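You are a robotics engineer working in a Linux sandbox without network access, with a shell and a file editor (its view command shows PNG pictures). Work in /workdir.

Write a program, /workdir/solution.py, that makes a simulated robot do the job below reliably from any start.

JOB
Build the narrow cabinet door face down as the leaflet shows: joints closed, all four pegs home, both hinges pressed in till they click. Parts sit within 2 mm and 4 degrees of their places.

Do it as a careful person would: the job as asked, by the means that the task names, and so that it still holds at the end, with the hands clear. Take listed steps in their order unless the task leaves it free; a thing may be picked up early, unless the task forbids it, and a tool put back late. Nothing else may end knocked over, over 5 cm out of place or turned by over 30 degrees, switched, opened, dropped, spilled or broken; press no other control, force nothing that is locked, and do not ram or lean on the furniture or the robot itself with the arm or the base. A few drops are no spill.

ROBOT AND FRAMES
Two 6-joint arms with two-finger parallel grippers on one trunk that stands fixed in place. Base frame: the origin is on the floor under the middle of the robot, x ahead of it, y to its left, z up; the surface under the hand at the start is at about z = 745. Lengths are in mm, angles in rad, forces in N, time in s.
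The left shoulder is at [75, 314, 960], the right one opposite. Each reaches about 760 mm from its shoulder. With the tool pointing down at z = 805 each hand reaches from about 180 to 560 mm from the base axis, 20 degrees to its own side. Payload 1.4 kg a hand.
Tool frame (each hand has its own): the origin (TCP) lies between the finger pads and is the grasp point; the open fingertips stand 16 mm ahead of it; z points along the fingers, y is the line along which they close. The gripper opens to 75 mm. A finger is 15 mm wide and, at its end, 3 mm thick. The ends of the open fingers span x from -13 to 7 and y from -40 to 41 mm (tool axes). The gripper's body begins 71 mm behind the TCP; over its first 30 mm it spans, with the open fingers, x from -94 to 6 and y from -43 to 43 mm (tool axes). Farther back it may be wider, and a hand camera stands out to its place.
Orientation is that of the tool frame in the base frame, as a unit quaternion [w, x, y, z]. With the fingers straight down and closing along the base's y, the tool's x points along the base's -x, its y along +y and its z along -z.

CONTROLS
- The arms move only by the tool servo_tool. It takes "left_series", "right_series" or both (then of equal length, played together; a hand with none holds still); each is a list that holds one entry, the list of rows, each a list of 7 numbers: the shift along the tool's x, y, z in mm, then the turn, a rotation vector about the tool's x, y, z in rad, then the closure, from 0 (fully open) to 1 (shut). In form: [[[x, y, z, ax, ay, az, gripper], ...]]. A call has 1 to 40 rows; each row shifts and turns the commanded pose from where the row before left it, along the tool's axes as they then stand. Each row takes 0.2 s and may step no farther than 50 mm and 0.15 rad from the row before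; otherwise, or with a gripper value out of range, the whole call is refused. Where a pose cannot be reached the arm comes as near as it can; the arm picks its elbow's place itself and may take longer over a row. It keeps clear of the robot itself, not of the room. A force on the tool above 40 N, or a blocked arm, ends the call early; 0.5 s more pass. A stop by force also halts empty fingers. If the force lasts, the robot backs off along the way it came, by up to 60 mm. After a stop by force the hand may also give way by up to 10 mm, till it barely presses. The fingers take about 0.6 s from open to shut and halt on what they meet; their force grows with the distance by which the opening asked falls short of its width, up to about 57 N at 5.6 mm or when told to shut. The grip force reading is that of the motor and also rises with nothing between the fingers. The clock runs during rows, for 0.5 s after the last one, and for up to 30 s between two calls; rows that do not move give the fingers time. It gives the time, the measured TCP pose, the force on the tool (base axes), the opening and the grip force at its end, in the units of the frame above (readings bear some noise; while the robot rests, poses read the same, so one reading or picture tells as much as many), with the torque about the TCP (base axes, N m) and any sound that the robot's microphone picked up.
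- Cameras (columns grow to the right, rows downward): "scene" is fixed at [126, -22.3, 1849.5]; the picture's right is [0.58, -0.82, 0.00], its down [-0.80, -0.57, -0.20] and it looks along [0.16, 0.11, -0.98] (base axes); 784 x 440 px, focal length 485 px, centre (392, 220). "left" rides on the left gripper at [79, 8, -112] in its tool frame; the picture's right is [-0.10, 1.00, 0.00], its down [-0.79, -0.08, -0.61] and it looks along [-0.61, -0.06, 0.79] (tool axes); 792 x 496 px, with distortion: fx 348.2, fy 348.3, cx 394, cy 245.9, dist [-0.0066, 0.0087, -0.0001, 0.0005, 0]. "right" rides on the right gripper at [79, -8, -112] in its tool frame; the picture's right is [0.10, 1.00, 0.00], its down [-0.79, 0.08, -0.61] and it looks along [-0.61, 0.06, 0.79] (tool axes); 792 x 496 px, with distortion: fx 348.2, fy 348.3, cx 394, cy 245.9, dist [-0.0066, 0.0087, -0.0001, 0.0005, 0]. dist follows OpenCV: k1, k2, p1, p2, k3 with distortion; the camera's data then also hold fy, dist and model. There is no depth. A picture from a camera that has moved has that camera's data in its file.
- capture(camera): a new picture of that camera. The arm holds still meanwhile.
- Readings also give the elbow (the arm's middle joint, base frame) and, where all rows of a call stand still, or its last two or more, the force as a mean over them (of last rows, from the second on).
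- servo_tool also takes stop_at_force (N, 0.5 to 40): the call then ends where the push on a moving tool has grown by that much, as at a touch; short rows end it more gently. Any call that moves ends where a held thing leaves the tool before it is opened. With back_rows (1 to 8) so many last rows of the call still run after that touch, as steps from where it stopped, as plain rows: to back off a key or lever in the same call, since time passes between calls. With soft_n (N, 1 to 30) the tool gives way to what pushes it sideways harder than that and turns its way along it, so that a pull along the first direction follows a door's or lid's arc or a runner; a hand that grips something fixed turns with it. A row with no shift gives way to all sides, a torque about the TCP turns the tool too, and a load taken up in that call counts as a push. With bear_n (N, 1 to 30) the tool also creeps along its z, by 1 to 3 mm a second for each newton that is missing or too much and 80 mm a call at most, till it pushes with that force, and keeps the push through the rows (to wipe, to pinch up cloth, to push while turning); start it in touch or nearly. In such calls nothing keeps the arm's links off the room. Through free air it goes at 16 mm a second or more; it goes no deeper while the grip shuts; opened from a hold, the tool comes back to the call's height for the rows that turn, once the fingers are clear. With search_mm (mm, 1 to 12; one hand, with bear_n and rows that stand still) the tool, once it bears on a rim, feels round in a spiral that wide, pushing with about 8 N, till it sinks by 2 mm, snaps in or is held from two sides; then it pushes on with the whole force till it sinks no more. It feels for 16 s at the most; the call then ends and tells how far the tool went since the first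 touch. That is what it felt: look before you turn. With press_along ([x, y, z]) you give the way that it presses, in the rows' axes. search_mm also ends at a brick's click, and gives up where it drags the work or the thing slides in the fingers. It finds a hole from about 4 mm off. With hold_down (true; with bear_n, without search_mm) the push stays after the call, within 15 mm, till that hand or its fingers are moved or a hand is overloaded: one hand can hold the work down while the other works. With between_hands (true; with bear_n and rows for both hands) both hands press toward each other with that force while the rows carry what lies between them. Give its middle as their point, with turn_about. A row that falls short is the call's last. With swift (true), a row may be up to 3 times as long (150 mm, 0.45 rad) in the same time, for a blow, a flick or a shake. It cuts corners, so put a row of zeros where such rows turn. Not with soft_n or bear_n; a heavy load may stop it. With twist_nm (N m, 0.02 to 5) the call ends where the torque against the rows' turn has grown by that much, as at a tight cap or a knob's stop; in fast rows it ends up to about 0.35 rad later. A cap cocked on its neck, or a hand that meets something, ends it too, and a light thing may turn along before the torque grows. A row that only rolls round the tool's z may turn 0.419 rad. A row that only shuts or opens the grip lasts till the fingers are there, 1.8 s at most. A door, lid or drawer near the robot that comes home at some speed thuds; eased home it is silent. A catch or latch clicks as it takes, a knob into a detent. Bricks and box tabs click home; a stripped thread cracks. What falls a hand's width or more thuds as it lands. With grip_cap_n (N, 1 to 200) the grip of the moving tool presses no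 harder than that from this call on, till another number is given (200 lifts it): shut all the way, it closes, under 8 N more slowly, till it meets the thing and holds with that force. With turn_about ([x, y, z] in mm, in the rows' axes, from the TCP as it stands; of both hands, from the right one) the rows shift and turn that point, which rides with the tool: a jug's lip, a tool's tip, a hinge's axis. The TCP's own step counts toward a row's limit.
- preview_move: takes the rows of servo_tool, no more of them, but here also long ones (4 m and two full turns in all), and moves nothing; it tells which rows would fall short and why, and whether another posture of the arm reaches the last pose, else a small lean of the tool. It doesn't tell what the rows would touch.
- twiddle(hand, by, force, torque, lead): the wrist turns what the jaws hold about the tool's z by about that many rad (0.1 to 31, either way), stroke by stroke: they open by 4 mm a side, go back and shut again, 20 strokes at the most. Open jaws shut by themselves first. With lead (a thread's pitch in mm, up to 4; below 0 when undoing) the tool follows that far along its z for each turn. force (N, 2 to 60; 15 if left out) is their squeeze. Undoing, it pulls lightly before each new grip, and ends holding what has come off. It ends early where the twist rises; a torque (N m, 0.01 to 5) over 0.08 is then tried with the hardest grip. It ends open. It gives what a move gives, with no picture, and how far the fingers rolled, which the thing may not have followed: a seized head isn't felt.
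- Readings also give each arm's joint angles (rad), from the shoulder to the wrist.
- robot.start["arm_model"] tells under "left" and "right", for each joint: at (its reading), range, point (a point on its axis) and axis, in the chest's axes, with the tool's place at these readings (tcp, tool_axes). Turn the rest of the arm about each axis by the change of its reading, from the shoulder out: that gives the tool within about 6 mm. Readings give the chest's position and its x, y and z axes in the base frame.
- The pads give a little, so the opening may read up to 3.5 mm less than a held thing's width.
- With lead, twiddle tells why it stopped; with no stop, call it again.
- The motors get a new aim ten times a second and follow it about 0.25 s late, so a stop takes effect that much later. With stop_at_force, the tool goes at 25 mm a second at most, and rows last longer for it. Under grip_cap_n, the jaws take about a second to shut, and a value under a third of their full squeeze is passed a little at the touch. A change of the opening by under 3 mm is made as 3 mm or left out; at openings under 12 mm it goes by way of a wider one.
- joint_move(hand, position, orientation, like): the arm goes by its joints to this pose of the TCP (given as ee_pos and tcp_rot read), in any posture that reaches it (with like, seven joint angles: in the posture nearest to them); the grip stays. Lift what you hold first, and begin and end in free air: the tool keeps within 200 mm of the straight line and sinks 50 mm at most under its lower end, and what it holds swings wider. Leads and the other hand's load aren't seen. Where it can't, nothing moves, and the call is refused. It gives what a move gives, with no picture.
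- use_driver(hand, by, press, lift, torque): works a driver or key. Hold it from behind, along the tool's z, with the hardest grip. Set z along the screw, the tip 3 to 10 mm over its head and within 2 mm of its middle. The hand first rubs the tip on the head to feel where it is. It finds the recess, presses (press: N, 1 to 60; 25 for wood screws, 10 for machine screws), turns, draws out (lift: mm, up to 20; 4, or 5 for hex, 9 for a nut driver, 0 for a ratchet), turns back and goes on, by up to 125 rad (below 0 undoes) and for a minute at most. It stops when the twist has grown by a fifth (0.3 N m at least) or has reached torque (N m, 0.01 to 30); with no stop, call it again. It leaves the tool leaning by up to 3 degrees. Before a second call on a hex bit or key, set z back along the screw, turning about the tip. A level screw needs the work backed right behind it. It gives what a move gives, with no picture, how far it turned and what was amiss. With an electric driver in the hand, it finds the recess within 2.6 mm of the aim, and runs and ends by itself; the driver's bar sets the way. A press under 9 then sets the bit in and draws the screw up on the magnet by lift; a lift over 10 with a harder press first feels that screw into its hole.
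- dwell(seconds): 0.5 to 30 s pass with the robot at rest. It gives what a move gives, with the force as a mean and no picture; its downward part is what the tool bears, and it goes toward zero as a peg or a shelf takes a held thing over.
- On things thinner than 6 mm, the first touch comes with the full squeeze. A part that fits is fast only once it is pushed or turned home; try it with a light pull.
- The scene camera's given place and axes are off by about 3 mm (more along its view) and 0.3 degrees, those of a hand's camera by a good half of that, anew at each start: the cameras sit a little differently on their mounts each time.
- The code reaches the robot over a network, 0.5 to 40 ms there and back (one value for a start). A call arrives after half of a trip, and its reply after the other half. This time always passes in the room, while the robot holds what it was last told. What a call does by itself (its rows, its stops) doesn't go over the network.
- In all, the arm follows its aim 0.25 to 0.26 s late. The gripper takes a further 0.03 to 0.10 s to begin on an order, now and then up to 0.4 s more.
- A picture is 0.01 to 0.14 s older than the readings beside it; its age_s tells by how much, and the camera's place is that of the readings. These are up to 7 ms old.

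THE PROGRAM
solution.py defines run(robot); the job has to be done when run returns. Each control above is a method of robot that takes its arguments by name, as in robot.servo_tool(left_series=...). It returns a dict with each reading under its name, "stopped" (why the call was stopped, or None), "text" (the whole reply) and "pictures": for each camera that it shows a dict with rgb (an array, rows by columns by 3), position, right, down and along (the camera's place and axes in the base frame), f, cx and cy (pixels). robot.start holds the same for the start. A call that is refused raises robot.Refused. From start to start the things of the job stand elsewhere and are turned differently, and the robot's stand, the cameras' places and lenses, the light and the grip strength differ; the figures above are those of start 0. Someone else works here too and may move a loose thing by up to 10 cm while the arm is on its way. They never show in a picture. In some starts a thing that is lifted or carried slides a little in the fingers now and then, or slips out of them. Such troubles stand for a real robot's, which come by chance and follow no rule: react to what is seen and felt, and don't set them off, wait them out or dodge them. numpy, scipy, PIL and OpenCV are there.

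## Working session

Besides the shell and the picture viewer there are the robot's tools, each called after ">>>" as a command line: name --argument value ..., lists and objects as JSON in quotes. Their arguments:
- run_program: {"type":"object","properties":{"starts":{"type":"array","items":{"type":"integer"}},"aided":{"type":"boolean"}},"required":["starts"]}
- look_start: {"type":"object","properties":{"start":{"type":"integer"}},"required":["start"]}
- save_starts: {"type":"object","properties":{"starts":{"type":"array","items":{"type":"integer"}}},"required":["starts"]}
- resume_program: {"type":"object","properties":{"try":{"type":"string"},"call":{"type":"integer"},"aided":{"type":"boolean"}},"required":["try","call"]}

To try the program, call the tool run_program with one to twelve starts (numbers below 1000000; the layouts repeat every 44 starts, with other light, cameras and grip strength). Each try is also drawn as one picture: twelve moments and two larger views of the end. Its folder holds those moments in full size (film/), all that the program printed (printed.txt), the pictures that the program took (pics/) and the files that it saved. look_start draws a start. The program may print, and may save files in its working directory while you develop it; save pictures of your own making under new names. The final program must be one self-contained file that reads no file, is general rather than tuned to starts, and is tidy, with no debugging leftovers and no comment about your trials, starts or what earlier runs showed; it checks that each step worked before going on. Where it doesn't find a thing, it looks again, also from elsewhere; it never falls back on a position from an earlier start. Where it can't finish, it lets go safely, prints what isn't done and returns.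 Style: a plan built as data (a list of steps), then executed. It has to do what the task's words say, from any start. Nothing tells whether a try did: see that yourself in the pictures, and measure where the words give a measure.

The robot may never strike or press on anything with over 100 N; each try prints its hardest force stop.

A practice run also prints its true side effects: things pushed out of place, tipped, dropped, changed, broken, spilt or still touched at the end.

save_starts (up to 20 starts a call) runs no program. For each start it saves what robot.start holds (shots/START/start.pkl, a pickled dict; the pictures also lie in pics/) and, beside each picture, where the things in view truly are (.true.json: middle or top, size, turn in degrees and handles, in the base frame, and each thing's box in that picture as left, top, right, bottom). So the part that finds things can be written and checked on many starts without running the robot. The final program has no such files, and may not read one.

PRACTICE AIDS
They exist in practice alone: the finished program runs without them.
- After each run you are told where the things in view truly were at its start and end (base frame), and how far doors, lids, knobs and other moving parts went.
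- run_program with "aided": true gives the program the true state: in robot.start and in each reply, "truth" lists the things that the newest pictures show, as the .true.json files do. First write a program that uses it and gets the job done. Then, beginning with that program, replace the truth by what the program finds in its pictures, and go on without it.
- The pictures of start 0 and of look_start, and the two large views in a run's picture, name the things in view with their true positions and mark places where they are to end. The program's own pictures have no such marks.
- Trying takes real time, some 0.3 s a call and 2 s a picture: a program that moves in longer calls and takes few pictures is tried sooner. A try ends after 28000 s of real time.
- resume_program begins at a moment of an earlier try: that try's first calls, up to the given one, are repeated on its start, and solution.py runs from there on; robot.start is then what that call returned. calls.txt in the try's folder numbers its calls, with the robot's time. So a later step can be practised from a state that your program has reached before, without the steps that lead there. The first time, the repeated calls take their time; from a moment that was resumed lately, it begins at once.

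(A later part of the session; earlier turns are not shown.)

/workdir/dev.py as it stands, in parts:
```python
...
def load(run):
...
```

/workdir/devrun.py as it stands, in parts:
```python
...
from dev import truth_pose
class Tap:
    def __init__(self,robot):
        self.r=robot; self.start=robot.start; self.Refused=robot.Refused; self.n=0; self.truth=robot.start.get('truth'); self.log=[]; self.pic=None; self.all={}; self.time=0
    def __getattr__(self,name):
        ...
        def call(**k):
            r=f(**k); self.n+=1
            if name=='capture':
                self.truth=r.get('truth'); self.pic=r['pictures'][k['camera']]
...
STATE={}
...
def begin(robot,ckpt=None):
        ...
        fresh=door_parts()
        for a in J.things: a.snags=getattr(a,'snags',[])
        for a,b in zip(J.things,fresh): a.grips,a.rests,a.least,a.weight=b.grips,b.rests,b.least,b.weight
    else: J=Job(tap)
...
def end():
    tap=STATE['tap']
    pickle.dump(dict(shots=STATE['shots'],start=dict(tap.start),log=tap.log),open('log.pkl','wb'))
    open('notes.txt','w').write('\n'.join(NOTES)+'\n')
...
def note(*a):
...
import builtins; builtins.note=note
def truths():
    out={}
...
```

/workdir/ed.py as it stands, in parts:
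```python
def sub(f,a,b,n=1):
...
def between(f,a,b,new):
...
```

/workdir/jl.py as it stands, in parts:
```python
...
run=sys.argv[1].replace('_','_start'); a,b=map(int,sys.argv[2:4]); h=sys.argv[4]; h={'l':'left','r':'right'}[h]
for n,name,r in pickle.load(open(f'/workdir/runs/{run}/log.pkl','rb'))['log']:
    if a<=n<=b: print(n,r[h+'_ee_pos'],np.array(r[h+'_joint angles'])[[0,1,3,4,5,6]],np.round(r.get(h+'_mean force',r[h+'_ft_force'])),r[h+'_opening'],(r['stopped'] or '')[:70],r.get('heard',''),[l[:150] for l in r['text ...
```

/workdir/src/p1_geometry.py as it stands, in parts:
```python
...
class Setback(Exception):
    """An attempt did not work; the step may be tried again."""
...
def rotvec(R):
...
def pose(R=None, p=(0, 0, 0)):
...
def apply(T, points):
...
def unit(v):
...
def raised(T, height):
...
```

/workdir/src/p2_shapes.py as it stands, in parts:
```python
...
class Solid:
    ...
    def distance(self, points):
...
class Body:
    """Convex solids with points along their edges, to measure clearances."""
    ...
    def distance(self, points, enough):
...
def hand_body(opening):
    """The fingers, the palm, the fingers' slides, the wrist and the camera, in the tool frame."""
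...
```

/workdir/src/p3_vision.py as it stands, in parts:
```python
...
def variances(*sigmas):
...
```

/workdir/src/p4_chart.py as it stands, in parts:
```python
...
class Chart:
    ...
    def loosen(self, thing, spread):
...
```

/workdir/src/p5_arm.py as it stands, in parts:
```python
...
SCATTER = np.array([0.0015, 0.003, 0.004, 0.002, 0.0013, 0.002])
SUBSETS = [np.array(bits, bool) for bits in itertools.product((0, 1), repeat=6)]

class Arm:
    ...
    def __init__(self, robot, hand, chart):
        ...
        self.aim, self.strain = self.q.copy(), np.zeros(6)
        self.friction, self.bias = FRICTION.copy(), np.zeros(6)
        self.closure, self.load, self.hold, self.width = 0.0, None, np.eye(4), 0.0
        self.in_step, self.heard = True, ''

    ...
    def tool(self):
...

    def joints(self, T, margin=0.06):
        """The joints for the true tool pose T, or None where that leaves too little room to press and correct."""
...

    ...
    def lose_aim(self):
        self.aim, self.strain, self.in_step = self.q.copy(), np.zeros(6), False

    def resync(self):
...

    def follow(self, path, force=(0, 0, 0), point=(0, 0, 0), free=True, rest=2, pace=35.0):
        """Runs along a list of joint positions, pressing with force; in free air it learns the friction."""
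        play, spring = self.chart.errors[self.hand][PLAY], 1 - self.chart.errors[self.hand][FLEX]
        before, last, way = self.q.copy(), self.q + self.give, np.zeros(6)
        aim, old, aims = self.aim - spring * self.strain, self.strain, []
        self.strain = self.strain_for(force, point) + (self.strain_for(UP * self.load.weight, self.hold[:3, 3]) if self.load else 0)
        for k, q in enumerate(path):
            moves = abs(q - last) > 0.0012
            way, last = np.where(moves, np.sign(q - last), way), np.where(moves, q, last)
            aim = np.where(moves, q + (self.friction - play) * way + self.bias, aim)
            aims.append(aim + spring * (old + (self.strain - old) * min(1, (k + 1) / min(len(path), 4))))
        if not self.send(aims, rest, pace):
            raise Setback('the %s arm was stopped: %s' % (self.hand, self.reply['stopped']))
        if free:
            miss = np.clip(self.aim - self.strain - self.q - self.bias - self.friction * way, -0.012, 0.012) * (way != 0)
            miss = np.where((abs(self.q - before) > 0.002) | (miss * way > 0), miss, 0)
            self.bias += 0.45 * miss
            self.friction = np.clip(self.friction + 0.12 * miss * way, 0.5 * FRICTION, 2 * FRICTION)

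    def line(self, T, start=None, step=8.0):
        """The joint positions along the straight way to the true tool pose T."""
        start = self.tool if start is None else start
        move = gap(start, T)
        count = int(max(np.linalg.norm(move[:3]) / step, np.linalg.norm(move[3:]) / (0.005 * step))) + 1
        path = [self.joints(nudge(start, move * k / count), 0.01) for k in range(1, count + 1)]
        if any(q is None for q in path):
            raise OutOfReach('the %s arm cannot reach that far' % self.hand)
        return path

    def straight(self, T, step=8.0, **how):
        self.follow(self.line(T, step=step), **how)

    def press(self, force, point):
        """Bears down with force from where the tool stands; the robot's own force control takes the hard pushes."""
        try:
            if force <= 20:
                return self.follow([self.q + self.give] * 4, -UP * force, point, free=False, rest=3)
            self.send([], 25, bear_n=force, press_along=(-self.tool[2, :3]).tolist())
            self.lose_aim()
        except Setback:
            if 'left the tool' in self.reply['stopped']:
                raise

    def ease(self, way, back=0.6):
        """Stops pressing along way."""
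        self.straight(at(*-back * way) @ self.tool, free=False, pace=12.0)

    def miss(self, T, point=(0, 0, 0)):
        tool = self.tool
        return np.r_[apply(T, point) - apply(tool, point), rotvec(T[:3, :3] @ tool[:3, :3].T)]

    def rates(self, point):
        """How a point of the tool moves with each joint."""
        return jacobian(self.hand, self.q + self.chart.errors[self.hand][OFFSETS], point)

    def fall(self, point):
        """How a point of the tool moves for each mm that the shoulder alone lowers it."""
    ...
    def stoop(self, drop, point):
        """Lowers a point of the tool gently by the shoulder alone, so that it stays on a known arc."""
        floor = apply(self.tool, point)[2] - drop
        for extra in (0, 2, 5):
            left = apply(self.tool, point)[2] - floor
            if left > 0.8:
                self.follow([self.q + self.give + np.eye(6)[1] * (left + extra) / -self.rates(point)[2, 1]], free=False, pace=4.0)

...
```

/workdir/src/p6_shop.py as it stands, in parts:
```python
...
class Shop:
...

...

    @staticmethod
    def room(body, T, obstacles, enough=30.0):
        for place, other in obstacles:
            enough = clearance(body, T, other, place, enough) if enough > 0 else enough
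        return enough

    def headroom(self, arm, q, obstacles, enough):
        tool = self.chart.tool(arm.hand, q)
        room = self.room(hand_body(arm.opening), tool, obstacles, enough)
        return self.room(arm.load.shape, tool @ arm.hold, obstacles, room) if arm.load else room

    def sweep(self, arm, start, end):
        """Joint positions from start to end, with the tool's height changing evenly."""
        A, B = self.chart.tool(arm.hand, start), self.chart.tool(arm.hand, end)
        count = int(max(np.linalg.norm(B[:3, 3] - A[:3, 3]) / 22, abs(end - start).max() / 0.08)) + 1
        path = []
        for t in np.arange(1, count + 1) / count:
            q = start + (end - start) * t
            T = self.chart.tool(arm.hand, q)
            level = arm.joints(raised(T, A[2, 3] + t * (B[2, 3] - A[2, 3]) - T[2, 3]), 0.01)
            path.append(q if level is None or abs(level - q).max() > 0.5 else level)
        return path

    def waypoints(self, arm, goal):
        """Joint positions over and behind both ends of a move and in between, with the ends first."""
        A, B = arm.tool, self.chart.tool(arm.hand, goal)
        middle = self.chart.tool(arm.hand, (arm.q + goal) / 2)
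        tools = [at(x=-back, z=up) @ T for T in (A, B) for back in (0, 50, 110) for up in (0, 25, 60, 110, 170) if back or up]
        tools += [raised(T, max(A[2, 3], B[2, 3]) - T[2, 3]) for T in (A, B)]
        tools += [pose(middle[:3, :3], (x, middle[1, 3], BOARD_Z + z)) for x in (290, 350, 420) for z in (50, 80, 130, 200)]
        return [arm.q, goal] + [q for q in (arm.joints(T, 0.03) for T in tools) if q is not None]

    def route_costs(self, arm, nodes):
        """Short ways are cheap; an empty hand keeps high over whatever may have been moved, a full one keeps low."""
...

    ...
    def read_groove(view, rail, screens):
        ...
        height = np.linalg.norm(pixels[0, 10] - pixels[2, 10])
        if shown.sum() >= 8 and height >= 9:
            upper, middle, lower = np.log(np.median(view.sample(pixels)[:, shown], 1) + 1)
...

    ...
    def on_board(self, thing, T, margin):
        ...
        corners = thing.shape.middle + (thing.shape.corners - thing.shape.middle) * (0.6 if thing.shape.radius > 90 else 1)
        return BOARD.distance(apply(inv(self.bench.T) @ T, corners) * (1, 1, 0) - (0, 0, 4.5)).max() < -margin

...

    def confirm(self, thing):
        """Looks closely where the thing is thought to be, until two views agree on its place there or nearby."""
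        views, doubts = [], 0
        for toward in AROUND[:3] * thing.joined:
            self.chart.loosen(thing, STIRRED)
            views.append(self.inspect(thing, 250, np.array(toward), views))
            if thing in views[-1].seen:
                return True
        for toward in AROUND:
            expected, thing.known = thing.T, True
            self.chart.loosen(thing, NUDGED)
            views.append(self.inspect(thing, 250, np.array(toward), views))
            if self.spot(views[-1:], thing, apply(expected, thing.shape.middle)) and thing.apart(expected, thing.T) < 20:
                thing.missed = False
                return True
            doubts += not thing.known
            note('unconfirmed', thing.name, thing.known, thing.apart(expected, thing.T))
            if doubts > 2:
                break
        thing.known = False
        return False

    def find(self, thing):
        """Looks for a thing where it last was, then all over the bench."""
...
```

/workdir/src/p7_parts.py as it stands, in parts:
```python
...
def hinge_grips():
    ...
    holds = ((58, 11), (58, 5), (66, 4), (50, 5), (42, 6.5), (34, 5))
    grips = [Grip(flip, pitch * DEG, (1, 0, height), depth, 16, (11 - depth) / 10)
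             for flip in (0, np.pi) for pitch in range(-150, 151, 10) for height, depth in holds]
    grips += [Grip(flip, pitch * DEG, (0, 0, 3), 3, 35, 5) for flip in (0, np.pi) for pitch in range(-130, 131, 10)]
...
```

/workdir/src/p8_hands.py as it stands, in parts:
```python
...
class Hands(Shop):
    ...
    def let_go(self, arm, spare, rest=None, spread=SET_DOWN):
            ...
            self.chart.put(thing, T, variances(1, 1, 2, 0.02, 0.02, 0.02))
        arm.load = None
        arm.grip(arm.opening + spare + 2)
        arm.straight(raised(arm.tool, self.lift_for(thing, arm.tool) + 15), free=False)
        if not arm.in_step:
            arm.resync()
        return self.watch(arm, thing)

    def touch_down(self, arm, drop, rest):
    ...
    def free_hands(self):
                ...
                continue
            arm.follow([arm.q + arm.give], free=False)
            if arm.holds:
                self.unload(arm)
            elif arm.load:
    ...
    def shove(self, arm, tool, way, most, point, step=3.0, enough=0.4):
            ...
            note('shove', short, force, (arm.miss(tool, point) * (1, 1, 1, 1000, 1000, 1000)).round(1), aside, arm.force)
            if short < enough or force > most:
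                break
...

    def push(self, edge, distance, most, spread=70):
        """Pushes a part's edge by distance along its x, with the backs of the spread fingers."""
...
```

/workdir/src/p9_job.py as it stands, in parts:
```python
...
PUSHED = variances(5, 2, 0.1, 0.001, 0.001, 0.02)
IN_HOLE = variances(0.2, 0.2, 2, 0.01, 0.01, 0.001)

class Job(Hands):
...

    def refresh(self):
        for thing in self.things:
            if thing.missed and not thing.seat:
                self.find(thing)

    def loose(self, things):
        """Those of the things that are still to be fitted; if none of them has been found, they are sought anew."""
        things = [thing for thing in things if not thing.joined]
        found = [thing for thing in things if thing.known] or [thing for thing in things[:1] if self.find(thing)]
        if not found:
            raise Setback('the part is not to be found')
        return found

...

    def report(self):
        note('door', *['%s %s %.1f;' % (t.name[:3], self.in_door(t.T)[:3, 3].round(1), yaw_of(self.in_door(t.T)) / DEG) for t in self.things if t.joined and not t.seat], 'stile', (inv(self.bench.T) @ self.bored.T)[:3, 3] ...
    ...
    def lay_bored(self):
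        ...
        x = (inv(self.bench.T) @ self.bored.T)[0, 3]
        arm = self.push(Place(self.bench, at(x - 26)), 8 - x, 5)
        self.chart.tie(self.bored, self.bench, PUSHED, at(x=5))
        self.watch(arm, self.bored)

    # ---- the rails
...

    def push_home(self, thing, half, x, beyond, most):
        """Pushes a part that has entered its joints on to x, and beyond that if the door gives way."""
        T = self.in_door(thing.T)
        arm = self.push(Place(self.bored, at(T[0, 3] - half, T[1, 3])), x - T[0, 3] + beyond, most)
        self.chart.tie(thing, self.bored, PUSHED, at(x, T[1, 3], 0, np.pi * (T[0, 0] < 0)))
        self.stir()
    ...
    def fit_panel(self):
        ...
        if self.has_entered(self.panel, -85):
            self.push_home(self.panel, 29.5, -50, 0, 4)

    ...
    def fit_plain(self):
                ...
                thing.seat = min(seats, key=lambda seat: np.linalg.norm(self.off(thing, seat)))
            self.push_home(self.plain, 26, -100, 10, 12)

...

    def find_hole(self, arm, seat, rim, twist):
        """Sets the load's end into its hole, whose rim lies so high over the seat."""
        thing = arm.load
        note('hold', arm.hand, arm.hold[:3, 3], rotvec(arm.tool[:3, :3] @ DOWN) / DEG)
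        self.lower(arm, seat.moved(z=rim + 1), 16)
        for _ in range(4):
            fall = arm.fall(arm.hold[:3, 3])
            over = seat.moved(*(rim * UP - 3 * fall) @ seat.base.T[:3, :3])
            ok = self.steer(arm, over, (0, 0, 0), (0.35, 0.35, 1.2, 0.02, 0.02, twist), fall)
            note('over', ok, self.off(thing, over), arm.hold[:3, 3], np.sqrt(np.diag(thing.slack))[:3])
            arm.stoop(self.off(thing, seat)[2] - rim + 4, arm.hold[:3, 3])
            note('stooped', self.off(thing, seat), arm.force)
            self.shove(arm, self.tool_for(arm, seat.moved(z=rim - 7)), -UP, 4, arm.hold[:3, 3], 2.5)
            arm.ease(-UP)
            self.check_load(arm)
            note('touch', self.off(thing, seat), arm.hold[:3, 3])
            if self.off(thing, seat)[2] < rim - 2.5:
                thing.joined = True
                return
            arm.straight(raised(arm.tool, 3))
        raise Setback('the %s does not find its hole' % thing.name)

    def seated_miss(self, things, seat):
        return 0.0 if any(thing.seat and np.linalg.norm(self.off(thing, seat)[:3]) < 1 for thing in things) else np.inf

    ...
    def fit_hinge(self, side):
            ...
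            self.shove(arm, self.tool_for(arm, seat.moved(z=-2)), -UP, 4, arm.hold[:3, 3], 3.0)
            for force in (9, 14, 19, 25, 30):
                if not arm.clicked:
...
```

```bash
cd /workdir; cat > tt.py <<'EOF'
"""tt.py run a b keys: truth in the door frame per shot, when it changes"""
import sys,pickle,numpy as np
run=sys.argv[1].replace('_','_start'); a,b=map(int,sys.argv[2:4]); keys=sys.argv[4:]
B=None; last=None
for s in pickle.load(open(f'/workdir/runs/{run}/log.pkl','rb'))['shots']:
    for t in s['truth'] or []:
        if 'bored' in t['name']: B=t
    if B is None or not a<=s['n']<=b: continue
    y=np.radians(B['yaw']+90); c,n=np.cos(y),np.sin(y); out=[]
    for t in s['truth'] or []:
        if any(k in t['name'] for k in keys):
            d=np.array(t['centre'])-B['centre']
            if np.hypot(d[0]+50,d[1])<200: out.append('%s %.1f %.1f %.1f y%.1f t%.1f;'%(t['name'].split()[-1][:3],c*d[0]+n*d[1],-n*d[0]+c*d[1],t['centre'][2]-754,(t['yaw']-B['yaw']+90)%180-90,t['tilt']))
    o='B %s %s '%(B['centre'][:2],B['yaw']+90)+' '.join(out)
    if o!=last: print(s['n'],o)
    last=o
EOF
python3 tt.py 028_30 130 400 rail panel plain; grep -v -e TRUTH runs/028_start30/notes.txt | sed -n '/STEP panel 1/,/STEP plain/p' | cut -c1-170
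```

```text
140 B [456.0, 146.0] 0.0 rai -50.0 123.0 9.0 y1.0 t0.0; rai -50.0 -125.0 10.0 y0.0 t0.0;
143 B [456.0, 146.0] 0.0 rai -50.0 123.0 9.0 y1.0 t0.0; rai -50.0 -125.0 9.0 y0.0 t0.0;
154 B [456.0, 146.0] 0.0 rai -50.0 123.0 9.0 y1.0 t0.0; rai -50.0 -125.0 9.0 y0.0 t0.0; pan -112.0 1.0 29.0 y0.0 t0.0;
163 B [456.0, 146.0] 0.0 rai -50.0 123.0 9.0 y1.0 t0.0; rai -50.0 -125.0 9.0 y0.0 t0.0; pan -110.0 -1.0 6.0 y0.0 t0.0;
188 B [456.0, 146.0] 0.0 rai -51.0 122.0 9.0 y2.0 t0.0; rai -50.0 -124.0 9.0 y-1.0 t0.0; pan -73.0 -1.0 6.0 y0.0 t0.0;
214 B [456.0, 146.0] 0.0 rai -51.0 122.0 9.0 y2.0 t0.0; rai -50.0 -124.0 9.0 y-1.0 t0.0; pan -48.0 0.0 6.0 y0.0 t0.0;
232 B [456.0, 146.0] 0.0 sti -135.0 5.0 27.0 y0.0 t1.0; rai -51.0 122.0 9.0 y2.0 t0.0; rai -50.0 -124.0 9.0 y-1.0 t0.0; pan -48.0 0.0 6.0 y0.0 t0.0;
241 B [456.0, 146.0] 0.0 sti -131.0 0.0 10.0 y0.0 t1.0; rai -51.0 122.0 9.0 y2.0 t0.0; rai -50.0 -124.0 9.0 y-1.0 t0.0; pan -48.0 0.0 6.0 y0.0 t0.0;
249 B [456.0, 146.0] 0.0 sti -132.0 1.0 10.0 y0.0 t1.0; rai -51.0 122.0 9.0 y2.0 t0.0; rai -50.0 -124.0 9.0 y-1.0 t0.0; pan -48.0 0.0 6.0 y0.0 t0.0;
275 B [456.0, 146.0] 0.0 sti -132.0 1.0 10.0 y0.0 t0.0; rai -51.0 122.0 9.0 y2.0 t0.0; rai -50.0 -124.0 9.0 y0.0 t0.0; pan -48.0 0.0 6.0 y0.0 t0.0;
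301 B [456.0, 146.0] 0.0 sti -121.0 0.0 10.0 y0.0 t0.0; rai -50.0 123.0 10.0 y1.0 t0.0; rai -50.0 -124.0 10.0 y0.0 t0.0; pan -48.0 -1.0 6.0 y0.0 t0.0;
322 B [456.0, 146.0] 0.0 sti -120.0 -1.0 10.0 y0.0 t0.0; rai -51.0 122.0 10.0 y2.0 t0.0; rai -51.0 -125.0 9.0 y1.0 t0.0; pan -51.0 -1.0 6.0 y1.0 t0.0;
340 B [456.0, 146.0] 0.0 sti -121.0 2.0 10.0 y0.0 t0.0; rai -50.0 123.0 10.0 y1.0 t0.0; rai -54.0 -123.0 9.0 y-2.0 t0.0; pan -53.0 0.0 6.0 y3.0 t0.0;
357 B [456.0, 146.0] 0.0 sti -127.0 -2.0 10.0 y0.0 t0.0; rai -50.0 124.0 10.0 y-1.0 t0.0; rai -56.0 -125.0 9.0 y1.0 t0.0; pan -53.0 0.0 6.0 y2.0 t0.0;
360 B [456.0, 146.0] 0.0 sti -127.0 -2.0 9.0 y0.0 t0.0; rai -50.0 124.0 9.0 y0.0 t0.0; rai -56.0 -125.0 9.0 y1.0 t0.0; pan -53.0 0.0 6.0 y2.0 t0.0;
369 B [456.0, 146.0] 0.0 sti -128.0 -2.0 9.0 y0.0 t0.0; rai -50.0 124.0 9.0 y0.0 t0.0; rai -56.0 -125.0 9.0 y1.0 t0.0; pan -53.0 0.0 6.0 y2.0 t0.0;
373 B [456.0, 146.0] 0.0 sti -134.0 -1.0 11.0 y0.0 t0.0; rai -50.0 124.0 9.0 y0.0 t0.0; rai -56.0 -124.0 9.0 y-1.0 t0.0; pan -53.0 0.0 6.0 y2.0 t0.0;
386 B [456.0, 146.0] 0.0 sti -118.0 -1.0 10.0 y0.0 t0.0; rai -50.0 124.0 10.0 y0.0 t0.0; rai -53.0 -124.0 10.0 y0.0 t0.0; pan -53.0 0.0 6.0 y2.0 t0.0;
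389 B [456.0, 146.0] 0.0 sti -117.0 -1.0 9.0 y0.0 t0.0; rai -50.0 124.0 9.0 y0.0 t0.0; rai -53.0 -124.0 9.0 y0.0 t0.0; pan -52.0 0.0 6.0 y2.0 t0.0;
[143] STEP panel 1 113.97
[143] fetch panel right 4.21 True [ -50.59 -284.92    0.08] 0.01 grip [ 0.    4.73 20.15] [-0.   -0.34 -0.94]
[150] took panel right True 57.90 [-0.03  0.46 -0.6   0.02 -0.15  0.19]
[164] shove 38.68 0.00 [38.7 -1.2 -0.9  2.1  1.2  1.3] [0. 0. 0.] [-1.25 -1.93  0.69]
[165] shove 37.49 0.00 [37.5 -0.8 -1.6  1.2  2.7 -1.5] [0. 0. 0.] [1.77 2.54 1.09]
[166] shove 34.01 0.00 [ 33.9  -3.8  -4.7 -10.4  10.9  -0.4] [ 0.    0.   -0.25] [1.95 2.49 0.5 ]
[167] shove 34.73 0.00 [34.8  0.8 -0.5  6.3 -5.4 -2.5] [-0.01 -0.46 -0.96] [ 2.21  2.21 -0.12]
[168] shove 34.52 0.00 [34.5  0.6 -0.3  8.   0.7 -0.6] [-0.   -0.22 -1.04] [-2.02 -1.91 -2.21]
[169] shove 34.49 0.00 [34.5  1.3  0.2  9.9  1.2  0. ] [ 0.   -0.02 -1.1 ] [-2.84 -2.02 -1.72]
[170] shove 34.25 0.00 [34.3  0.4 -0.1  5.8  1.9 -0.4] [ 0.01  0.28 -1.06] [-2.94 -2.05 -2.3 ]
[171] shove 31.69 0.00 [31.7  0.5 -0.6  7.1  2.5 -0.4] [ 0.    0.14 -0.53] [2.03 2.79 0.3 ]
[172] shove 31.51 0.00 [31.5 -0.3  0.1  4.3  2.4 -1.8] [ 0.01  0.32 -0.63] [ 0.04 -0.38 -1.04]
[173] shove 30.70 1.00 [30.7  0.5 -0.9  5.8 -0.9 -0.5] [ 0.    0.16 -0.31] [2.29 2.46 0.29]
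[174] shove 28.53 1.00 [28.5  0.2  0.1  0.8 -0.7  6. ] [ 0.01  0.33 -0.45] [ 0.56 -0.05 -1.47]
[175] shove 21.83 0.60 [21.8 -1.2 -1.7 -3.6  6.5  3.3] [ 0.    0.16 -0.22] [2.3  2.5  1.28]
[176] shove 21.30 0.60 [21.3  0.3 -0.6  3.1  3.5 -0.4] [ 0.    0.05 -0.48] [2.54 2.92 0.79]
[177] shove 17.65 0.60 [17.7  0.1 -0.6  6.1  3.2 -0.1] [ 0.    0.02 -0.24] [2.62 2.57 1.26]
[178] shove 13.44 0.36 [13.5  0.6 -1.2  4.8  2.6  4.1] [ 0.    0.01 -0.12] [2.98 3.02 1.22]
[179] shove 13.35 0.36 [13.4  1.  -0.2  7.7  1.3  4.7] [ 0.    0.14 -0.31] [1.98 2.69 0.87]
[180] shove 12.08 0.36 [12.1 -0.8  0.4  0.6  6.4 -1.8] [ 0.01  0.33 -0.34] [ 0.45 -0.   -0.48]
[181] shove 7.83 0.22 [ 7.8  0.3 -1.4  2.7  0.7 -0.9] [ 0.    0.17 -0.17] [2.72 2.74 1.06]
[182] shove 7.38 0.22 [ 7.4 -0.  -0.7  1.6  1.6  0.7] [ 0.01  0.24 -0.39] [ 0.21 -0.21  0.26]
[183] shove 3.20 0.13 [ 3.2  0.2 -1.   3.4 -1.1  3.2] [ 0.    0.12 -0.19] [2.36 2.76 1.17]
[184] shove 1.51 0.13 [ 1.5  0.3 -0.3  5.4 -5.   2.1] [ 0.    0.06 -0.1 ] [2.66 2.58 0.42]
[188] door pan [-72.5  -0.8   0.1] 179.7; rai [ -50.1 -125.2    0.1] -180.0; rai [-50.7 122.4   0.1] 0.5; stile [ 6.3 -0.2  0. ]
[194] shove 29.63 0.00 [29.6 -0.2  0.8 -0.4 -5.6  3.1] [0. 0. 0.] [-0.4  -0.04 -0.69]
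[195] shove 25.57 0.00 [25.6 -0.1  0.6  0.3  0.9 -0.5] [0. 0. 0.] [ 1.38 -0.48 -0.82]
[196] shove 22.77 0.00 [22.8  0.9  0.2 -2.1  0.8  0.3] [0. 0. 0.] [ 1.6  -0.24 -1.01]
[197] shove 22.37 0.00 [22.4 -0.2  0.4 -1.7  0.   2.9] [0.   0.2  0.04] [-0.62  1.15  0.62]
[198] shove 19.87 0.00 [19.9 -0.8  1.2 -2.2 -5.8  3.6] [0.   0.1  0.02] [ 1.59 -0.3  -0.39]
[199] shove 17.76 0.00 [17.8  0.2  1.5 -3.5 -4.   2.8] [0.   0.05 0.01] [ 1.57 -0.51 -0.56]
[200] shove 18.30 0.00 [18.3 -0.7  0.4  2.3  1.1  1.5] [0.   0.14 0.23] [-0.8   1.15  0.78]
[201] shove 15.54 0.00 [15.5 -0.8  0.1 -1.6  0.7  3.9] [0.   0.07 0.11] [ 1.5  -0.62 -0.41]
[202] shove 14.58 1.00 [14.5 -2.1  1.5 -3.  -2.2 -1.1] [0.   0.03 0.06] [ 1.54 -0.72 -0.51]
[203] shove 12.34 1.00 [12.3 -0.4  0.   3.7  2.4 -2.2] [-0.01 -0.24  0.29] [-0.13 -0.26  0.53]
[204] shove 5.46 0.60 [ 5.5  1.4 -2.7  6.6 16.4 -1.4] [-0.   -0.12  0.14] [ 1.87  0.07 -2.  ]
[205] shove 2.66 0.60 [ 2.7  1.6 -3.1  5.9 18.   1.8] [ 0.    0.11 -0.26] [ 2.32  0.06 -2.52]
[206] shove 1.88 0.60 [ 1.9  1.5 -2.7  6.4 14.5 -0. ] [ 0.01  0.36 -0.72] [ 2.55  0.25 -3.74]
[207] shove 1.01 0.60 [ 1.1  1.7 -3.4  3.6 14.   0.2] [ 0.01  0.59 -1.13] [ 3.76 -0.31 -5.1 ]
[208] shove 1.36 0.60 [ 1.4  1.2 -3.1  2.1  7.1 -0.7] [ 0.02  0.85 -1.63] [ 3.81 -0.73 -6.71]
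[209] shove 0.48 0.60 [ 0.5  1.6 -3.5  3.6  3.8 -1.3] [ 0.02  0.85 -1.63] [ 5.44 -0.06 -7.95]
[210] shove 1.17 1.81 [ 1.2  1.5 -2.6  3.6 -0.6  3.2] [ 0.02  0.85 -1.63] [ 4.37  0.14 -7.14]
[211] shove -2.35 1.09 [-2.3  2.9 -2.7  7.  12.3  1.8] [ 0.02  0.85 -1.63] [ 4.91  1.3  -4.72]
[214] door pan [-48.   0.  -0.] -180.0; rai [ -50.3 -123.3    0.1] 179.6; rai [-51.  122.5   0.1] 1.0; stile [6.2 0.3 0. ]
[214] PASSED panel
[214] ckpt s3 call 214
[214] STEP plain stile 1 182.54
```

```bash
cd /workdir; cat ed.py; cp -r src old/src_028; python3 - <<'EOF'
from ed import sub,between
f='src/p5_arm.py'
sub(f,"SUBSETS = [","LEAD_SPREAD = np.array([variances(1.5 * scatter, 0.2 * friction) for scatter, friction in zip(SCATTER, FRICTION)])\nSUBSETS = [")
sub(f,"        self.friction, self.bias = FRICTION.copy(), np.zeros(6)\n","        self.friction, self.bias, self.unsure = FRICTION.copy(), np.zeros(6), LEAD_SPREAD.copy()\n")
sub(f,"    def joints(self, T, margin=0.06):",'''    def presses(self, times=1.0):
        """Whether the force is so many times more than friction and a load can account for."""
        return abs(self.force[2]) > 3.5 * times or np.linalg.norm(self.force[:2]) > 5.5 * times

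    def joints(self, T, margin=0.06):''')
sub(f,"        self.aim, self.strain, self.in_step = self.q.copy(), np.zeros(6), False\n","        self.aim, self.strain, self.bias, self.in_step = self.q.copy(), np.zeros(6), np.zeros(6), False\n")
between(f,"    def follow(self","    def line(self",'''    def follow(self, path, force=(0, 0, 0), point=(0, 0, 0), free=True, rest=2, pace=35.0):
        """Runs along a list of joint positions, pressing with force; in free air it learns the friction."""
        play, spring = self.chart.errors[self.hand][PLAY], 1 - self.chart.errors[self.hand][FLEX]
        before, last, way = self.q.copy(), self.q + self.give, np.zeros(6)
        old, aims = self.strain, []
        aim = self.q + self.bias + np.clip(self.aim - spring * old - self.q - self.bias, -self.friction, self.friction)
        self.strain = self.strain_for(force, point) + (self.strain_for(UP * self.load.weight, self.hold[:3, 3]) if self.load else 0)
        for k, q in enumerate(path):
            moves = abs(q - last) > 0.0012
            way, last = np.where(moves, np.sign(q - last), way), np.where(moves, q, last)
            aim = np.where(moves, q + (self.friction - play) * way + self.bias, aim)
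            aims.append(aim + spring * (old + (self.strain - old) * min(1, (k + 1) / min(len(path), 4))))
        if not self.send(aims, rest, pace):
            raise Setback('the %s arm was stopped: %s' % (self.hand, self.reply['stopped']))
        trace(self, way, before, free)
        if free and self.presses(2.2):
            raise Setback('the %s hand has met something' % self.hand)
        if free and not self.presses():
            self.learn(way, self.q - before)

    def learn(self, way, moved):
        """A Kalman filter for each joint's bias and friction, fed with how far it has come to rest behind its aim."""
        kept = np.exp(-2 * np.linalg.norm(moved) - 0.05)
        self.unsure = kept * self.unsure + (1 - kept) * LEAD_SPREAD * ((1, 1) if self.in_step else (4, 1))
        miss = np.clip(self.aim - self.strain - self.q - self.bias - self.friction * way, -0.015, 0.015)
        H = np.c_[np.ones(6), way] * ((way != 0) & ((abs(moved) > 0.002) | (miss * way > 0)))[:, None]
        PH = np.einsum('jab,jb->ja', self.unsure, H)
        gain = PH / ((PH * H).sum(1) + SCATTER ** 2)[:, None]
        self.unsure -= gain[:, :, None] * PH[:, None]
        self.bias = np.clip(self.bias + gain[:, 0] * miss, -0.03, 0.03)
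        self.friction = np.clip(self.friction + gain[:, 1] * miss, 0.4 * FRICTION, 2 * FRICTION)

''')
between(f,"    def press(self","    def miss(self",'''    def press(self, force, point):
        """Bears down with force from where the tool stands; a soft arm that does so may count as blocked."""
        try:
            self.follow([self.q + self.give] * 4, -UP * force, point, free=False, rest=3)
        except Setback:
            if 'left the tool' in self.reply['stopped']:
                raise

    def ease(self, way, back=0.6):
        """Stops pressing along way."""
        self.straight(at(*-back * way) @ self.tool, free=False, pace=12.0)
        self.unburden()

    def unburden(self):
        """Draws the aims back till the tool hardly presses, so that nothing jumps when it comes free."""
        for again in range(7):
            if not self.presses(1.3):
                return
            if again:
                self.bias, self.in_step = self.bias - 0.8 * self.strain_for(self.force, (0, 0, 0)), False
            self.strain = np.zeros(6)
            self.send([self.q + self.bias], pace=12.0)

''')
sub(f,"        floor = apply(self.tool, point)[2] - drop\n","        floor = apply(self.tool, point)[2] - min(drop, 10)\n")
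sub(f,"            if left > 0.8:\n","            if left > 0.8 and not self.presses(1.3):\n")

f='src/p6_shop.py'
sub(f,"        if shown.sum() >= 8 and height >= 9:","        if shown.sum() >= 8 and height >= 9 and side * unit(view.eye - points[1, 10]) @ rail.T[:3, 1] > 0.2:")
sub(f,"        return BOARD.distance(apply(inv(self.bench.T) @ T, corners) * (1, 1, 0) - (0, 0, 4.5)).max() < -margin",
"""        xy = apply(inv(self.bench.T) @ T, corners)[:, :2]
        return (xy > BOARD.corners.min(0)[:2] + margin).all() and (xy < BOARD.corners.max(0)[:2] - margin).all()""")
between(f,"    def confirm(self","    def find(self",'''    def confirm(self, thing):
        """Looks closely where the thing is thought to be, until two views agree on its place there or nearby."""
        views, doubts, sighted = [], 0, not thing.name or thing.joined
        for toward in AROUND + AROUND[:2]:
            expected, joined, thing.known = thing.T, thing.joined, True
            self.chart.loosen(thing, STIRRED if joined else NUDGED)
            views.append(self.inspect(thing, 250, np.array(toward), views))
            tracked = thing in views[-1].seen and (joined or views[-1].seen[thing].trust > thing.least + 0.12)
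            if not tracked and not (joined and len(views) < 3):
                self.spot(views[-1:], thing, apply(expected, thing.shape.middle))
            found = tracked or thing.known and not thing.joined
            note('confirm', thing.name, tracked, found, thing.apart(expected, thing.T), views[-1].seen[thing].trust if thing in views[-1].seen else None)
            if found and sighted and thing.apart(expected, thing.T) < 12:
                thing.missed = False
                return True
            sighted, doubts = sighted or found, doubts + (not thing.known)
            if doubts > 2:
                break
        thing.known = False
        return False

''')
EOF
```

```text
def sub(f,a,b,n=1):
    f='/workdir/'+f if not f.startswith('/') else f
    s=open(f).read(); assert a in s,(f,a[:60]); open(f,'w').write(s.replace(a,b,n))
def between(f,a,b,new):
    f='/workdir/'+f if not f.startswith('/') else f
    s=open(f).read(); i=s.index(a); j=s.index(b,i+1) if b else len(s); open(f,'w').write(s[:i]+new+s[j:])
```

```bash
cd /workdir; python3 - <<'EOF'
from ed import sub,between
f='src/p6_shop.py'
between(f,"    def confirm(self","    def find(self",'''    def confirm(self, thing):
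        """Looks closely where the thing is thought to be, until two views agree on its place there or nearby."""
        views, doubts = [], 0
        for toward in AROUND[:3] * thing.joined:
            self.chart.loosen(thing, STIRRED)
            views.append(self.inspect(thing, 250, np.array(toward), views))
            if thing in views[-1].seen:
                return True
        for toward in AROUND:
            expected, thing.known = thing.T, True
            self.chart.loosen(thing, NUDGED)
            views.append(self.inspect(thing, 250, np.array(toward), views))
            before, now = ([0] + [view.seen[thing].trust - thing.least if thing in view.seen else 0 for view in views])[-2:]
            note('confirm', thing.name, before, now)
            if now > 0.25 or min(before, now) > 0.1 or self.spot(
                    views[-1:], thing, apply(expected, thing.shape.middle)) and thing.apart(expected, thing.T) < 20:
                thing.missed = False
                return True
            doubts += not thing.known
            note('unconfirmed', thing.name, thing.known, thing.apart(expected, thing.T))
            if doubts > 2:
                break
        thing.known = False
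        return False

''')
f='src/p8_hands.py'
sub(f,"        arm.load = None\n        arm.grip(arm.opening + spare + 2)","        arm.load = None\n        arm.unburden()\n        arm.grip(arm.opening + spare + 2)")
sub(f,"            arm.follow([arm.q + arm.give], free=False)\n","            arm.follow([arm.q + arm.give], free=False)\n            arm.unburden()\n")
sub(f,"            if short < enough or force > most:","            if short < enough or force > most or np.linalg.norm(arm.force) > most + 11:")
between(f,"    def push(self",None,'''    @staticmethod
    def push_postures(height):
        """Tool poses against an edge of some height, with opening and cost: spread fingers head on, or shut ones side on."""
        postures = [(ry(pitch * DEG) @ DOWN, 70, abs(pitch + 32) / 57) for pitch in range(-40, -14, 5)]
        postures += [(ry(pitch * DEG) @ rz(yaw * DEG) @ DOWN, 0, 1.5) for pitch in (-10, -20, -30) for yaw in (90, -90)]
        for R, opening, cost in postures:
            fingers = Body(hand_body(opening).solids[:2], 1.0).points @ R.T
            lift = 4.5 - fingers[:, 2].min()
            yield pose(R, (-fingers[fingers[:, 2] + lift < height, 0].max(), 0, lift)), opening, cost

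    def push(self, edge, height, distance, most):
        """Pushes a part's edge by distance along its x."""
        options = []
        for (offset, opening, cost), arm in itertools.product(self.push_postures(height), self.arms):
            tools = [edge.T @ at(x=x, z=z) @ offset for x, z in ((-5, 30), (-5, 0), (distance, 0))]
            joints = [arm.joints(T, 0.1) for T in tools]
            room = min(self.room(hand_body(opening), T, self.clutter(), 10) for T in tools[:2])
            if all(q is not None for q in joints) and room > 1.5:
                options.append((cost - room / 20 + np.exp(-(joints[2][2] - 0.5) / 0.3), arm, offset, opening))
        if not options:
            raise Setback('no room to push')
        _, arm, offset, opening = min(options, key=lambda option: option[0])
        note('push', arm.hand, opening, offset[:3, 2], offset[:3, 3])
        self.open(arm, opening)
        self.reach(arm, edge.T @ at(x=-5, z=30) @ offset)
        self.look(arm)
        arm.straight(edge.T @ at(x=-5) @ offset)
        arm.settle(edge.T @ at(x=-5) @ offset, (1.5, 1.5, 1, 0.02, 0.02, 0.012), FINGERTIP)
        way = edge.T[:3, 0]
        self.shove(arm, edge.T @ at(x=distance) @ offset, way, most, FINGERTIP, 4.0)
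        arm.ease(way, 3)
        arm.straight(at(*(-5 * way + 30 * UP)) @ arm.tool, free=False)
''')
f='src/p9_job.py'
sub(f,"        arm = self.push(Place(self.bench, at(x - 26)), 8 - x, 5)\n","        self.push(Place(self.bench, at(x - 26)), 19, 8 - x, 5)\n")
sub(f,"        self.watch(arm, self.bored)\n","        self.review(self.bored)\n")
sub(f,"""    def push_home(self, thing, half, x, beyond, most):""","""    def push_home(self, thing, x, beyond, most):""")
sub(f,"""        T = self.in_door(thing.T)
        arm = self.push(Place(self.bored, at(T[0, 3] - half, T[1, 3])), x - T[0, 3] + beyond, most)
""","""        T, (half, _, height) = self.in_door(thing.T), thing.shape.high
        self.push(Place(self.bored, at(T[0, 3] - half, T[1, 3])), height, x - T[0, 3] + beyond, most)
""")
sub(f,"        self.watch(arm, thing)\n","        self.review(thing)\n")
sub(f,"self.push_home(self.panel, 29.5, -50, 0, 4)","self.push_home(self.panel, -50, 0.5, 4)")
sub(f,"self.push_home(self.plain, 26, -100, 10, 12)","self.push_home(self.plain, -100, 8, 12)",5)
sub(f,"""    def report(self):""",'''    def review(self, thing):
        """Looks at a thing from above after it was pushed."""
        thing.missed = thing not in self.inspect(thing, 200).seen

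    def report(self):''')
between(f,"    def find_hole(self","    def seated_miss",'''    def find_hole(self, arm, seat, rim, twist):
        """Sets the load's end into its hole, whose rim lies so high over the seat; tries around, most along the line of sight."""
        thing = arm.load
        note('hold', arm.hand, arm.hold[:3, 3], rotvec(arm.tool[:3, :3] @ DOWN) / DEG)
        self.lower(arm, seat.moved(z=rim + 1), 16)
        for far, aside in HOPS:
            fall, sight = arm.fall(arm.hold[:3, 3]), unit((thing.T - arm.tool @ self.chart.mount[arm.hand])[:3, 3] * (1, 1, 0))
            hole = seat.moved(*(far * sight + aside * np.cross(UP, sight)) @ seat.base.T[:3, :3])
            over = hole.moved(*(rim * UP - 3 * fall) @ seat.base.T[:3, :3])
            ok = self.steer(arm, over, (0, 0, 0), (0.35, 0.35, 1.2, 0.02, 0.02, twist), fall)
            note('over', ok, self.off(thing, over), arm.hold[:3, 3], np.sqrt(np.diag(thing.slack))[:3])
            arm.stoop(self.off(thing, seat)[2] - rim + 4, arm.hold[:3, 3])
            note('stooped', self.off(thing, seat), arm.force)
            self.shove(arm, self.tool_for(arm, hole.moved(z=rim - 7)), -UP, 4, arm.hold[:3, 3], 2.5)
            arm.ease(-UP)
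            self.check_load(arm)
            note('touch', self.off(thing, seat), arm.hold[:3, 3])
            if self.off(thing, seat)[2] < rim - 3:
                thing.joined = True
                return
            arm.straight(raised(arm.tool, 3), free=False)
        raise Setback('the %s does not find its hole' % thing.name)

''')
sub(f,"IN_HOLE = ","HOPS = ((0, 0), (-1.7, 0), (0, 0), (1.7, 0), (-0.5, 1.5), (-0.5, -1.5), (-3.2, 0))\nIN_HOLE = ")
sub(f,"for force in (9, 14, 19, 25, 30):","for force in (10, 16, 22, 28, 33):")
between(f,"    def refresh(self","    def loose(self",'''    def refresh(self):
        """Finds what has gone missing; nothing is fitted while a thing that was seen before lies nobody knows where."""
        for thing in self.things:
            if thing.missed and not thing.seat and not self.find(thing) and thing in self.chart.things:
                thing.missed = True
                self.tries[self.left[0]] += 3
                raise Setback('the %s is lost' % thing.name)

''')
sub(f,"""        if not found:
            raise Setback('the part is not to be found')""","""        if not found:
            self.tries[self.left[0]] += 3
            raise Setback('the %s is not to be found' % things[0].name)""")
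f='src/p7_parts.py'
sub(f,"""    grips = [Grip(flip, pitch * DEG, (1, 0, height), depth, 16, (11 - depth) / 10)
""","""    grips = [Grip(flip, pitch * DEG, (1, 0, height), depth, 16, (11 - depth) / 10 + 2.5 * np.sin((pitch - 20) * DEG) ** 6)
""")
f='devrun.py'
sub(f,"            r=f(**k); self.n+=1\n","            if self.n>=self.limit: raise RuntimeError('call limit')\n            r=f(**k); self.n+=1\n")
sub(f,"class Tap:\n","class Tap:\n    limit=1150\n")
sub(f,"log=tap.log)","log=tap.log,trace=TRACE)")
sub(f,"def truths():","""TRACE=[]
def trace(arm,way,before,free):
    if 'tap' in STATE: TRACE.append(dict(n=STATE['tap'].n,hand=arm.hand,way=way,before=before,free=free,aim=arm.aim.copy(),strain=arm.strain.copy(),q=arm.q.copy(),bias=arm.bias.copy(),friction=arm.friction.copy(),in_step=arm.in_step,force=arm.force,load=arm.load.name if arm.load else None))
builtins.trace=trace
def truths():""")
sub(f,"        for a in J.things: a.snags=getattr(a,'snags',[])\n","        for a in J.arms: a.unsure=getattr(a,'unsure',LEAD_SPREAD.copy())\n")
EOF
cat off.py; cat t_plan.py; grep -n "def find" -A14 src/p6_shop.py
```

```text
from devrun import *
import devrun
class Dummy:
    start={}; Refused=Exception
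def ck(path): return begin(Dummy(),'/workdir/runs/'+path+'.ckpt')[0]
"""plans every layout with the true places, teleporting"""
import sys,time
from off import *
from truth import things
from dev import start_of
class R:
    def __init__(s,st): s.start=st
def setup(s):
    J=Job(R(start_of(s))); T=things(s); S=variances(1,1,1,.01,.01,.01)
    bench=[np.array(t['centre'])+(d,0,0) for t in T for k,d in (('layout',13),('bored',0),('leaflet',-150)) if k in t['name']][0]; B=at(bench[0],bench[1],754)
    J.chart.put(J.bench,B,S); J.bench.known=True; J.chart.put(J.bored,B@at(5),S); J.bored.known=True
    for key,ths in (('plain',[J.plain]),('panel',[J.panel]),('rail',J.rails),('hinge',J.hinges)):
        for th,t in zip(ths,[t for t in T if key in t['name']]): J.chart.put(th,truth_pose(t),S); th.known=True
    for p,(x,y) in zip(J.pegs,PEG_STORE): J.chart.put(p,B@at(x,y),S); p.known=True
    return J
def go(J,th,goals,final=None):
    if not th.known: return '?'
    out=''
    for k in range(5):
        c,a,g,tg,fin=J.choose(th,goals,3)
        if a is None: out+='FAIL(%s t%d y%d)'%(J.in_door(th.T)[:2,3].round(),tilt_of(th.T)/DEG,yaw_of(th.T)/DEG); tg=goals[0]; break
        out+=a.hand[0]
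        if fin: out+='%d'%(np.arccos(-(tg[-1].T@g.T)[2,2])/DEG); break
        th.T=tg[1].T
    th.T=(final or tg[-1]).T; th.joined=True; return out
def near(J,c,seat): return min([t for t in c if not t.joined],key=lambda t:np.linalg.norm(J.off(t,seat)[:2]) if t.known else 1e9)
for s in map(int,sys.argv[1:] if __name__=="__main__" else []):
    J=setup(s); t=time.process_time(); out=[]
    for side in (1,-1):
        seat=J.rail_seat(side); out.append(go(J,near(J,J.rails,seat),[[seat.moved(-32,-2*side),seat]]))
    out.append(go(J,J.panel,[[Place(J.bored,at(x,0,0,yaw)) for x in (-110,-72)] for yaw in (0,np.pi)],Place(J.bored,at(-50))))
    out.append(go(J,J.plain,[[Place(J.bored,at(x,0,0,np.pi)) for x in (-132,-116)]],Place(J.bored,at(-100,0,0,np.pi)))); out.append('|')
    if not J.plain.known: J.chart.put(J.plain,J.bored.T@at(-100,0,0,np.pi),np.eye(6)); J.plain.known=True
    for step in PLAN[5:9]:
        seat=J.peg_seat(*step.args); goals=[[Place(seat.base,seat.offset@at(z=z,yaw=yaw*DEG)) for z in (20,0)] for yaw in range(0,360,15)]
        out.append(go(J,min([p for p in J.pegs if not p.joined],key=lambda p:J.choose(p,goals,3)[0]),goals))
    out.append('|')
    for side in (1,-1):
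        seat=J.hinge_seat(side); goals=[[seat.moved(z=15),seat]]
        out.append(go(J,min([p for p in J.hinges if not p.joined],key=lambda p:J.choose(p,goals,3)[0] if p.known else 1e9),goals))
    print(s,J.bench.T[:2,3],' '.join(out),'%.0fs'%(time.process_time()-t),flush=True)
432:    def find(self, thing):
433-        """Looks for a thing where it last was, then all over the bench."""
434-        note('find', thing.name, thing.known)
435-        if thing.known and self.confirm(thing):
436-            return True
437-        for x, y, toward in SEARCH:
438-            with contextlib.suppress(OutOfReach):
439-                view = self.look_at(apply(self.bench.T, (x, y, 10)), 290, toward=unit(np.array(toward)))
440-                if self.spot([view], thing) and self.confirm(thing):
441-                    return True
442-        thing.missed = False
443-        return False
```

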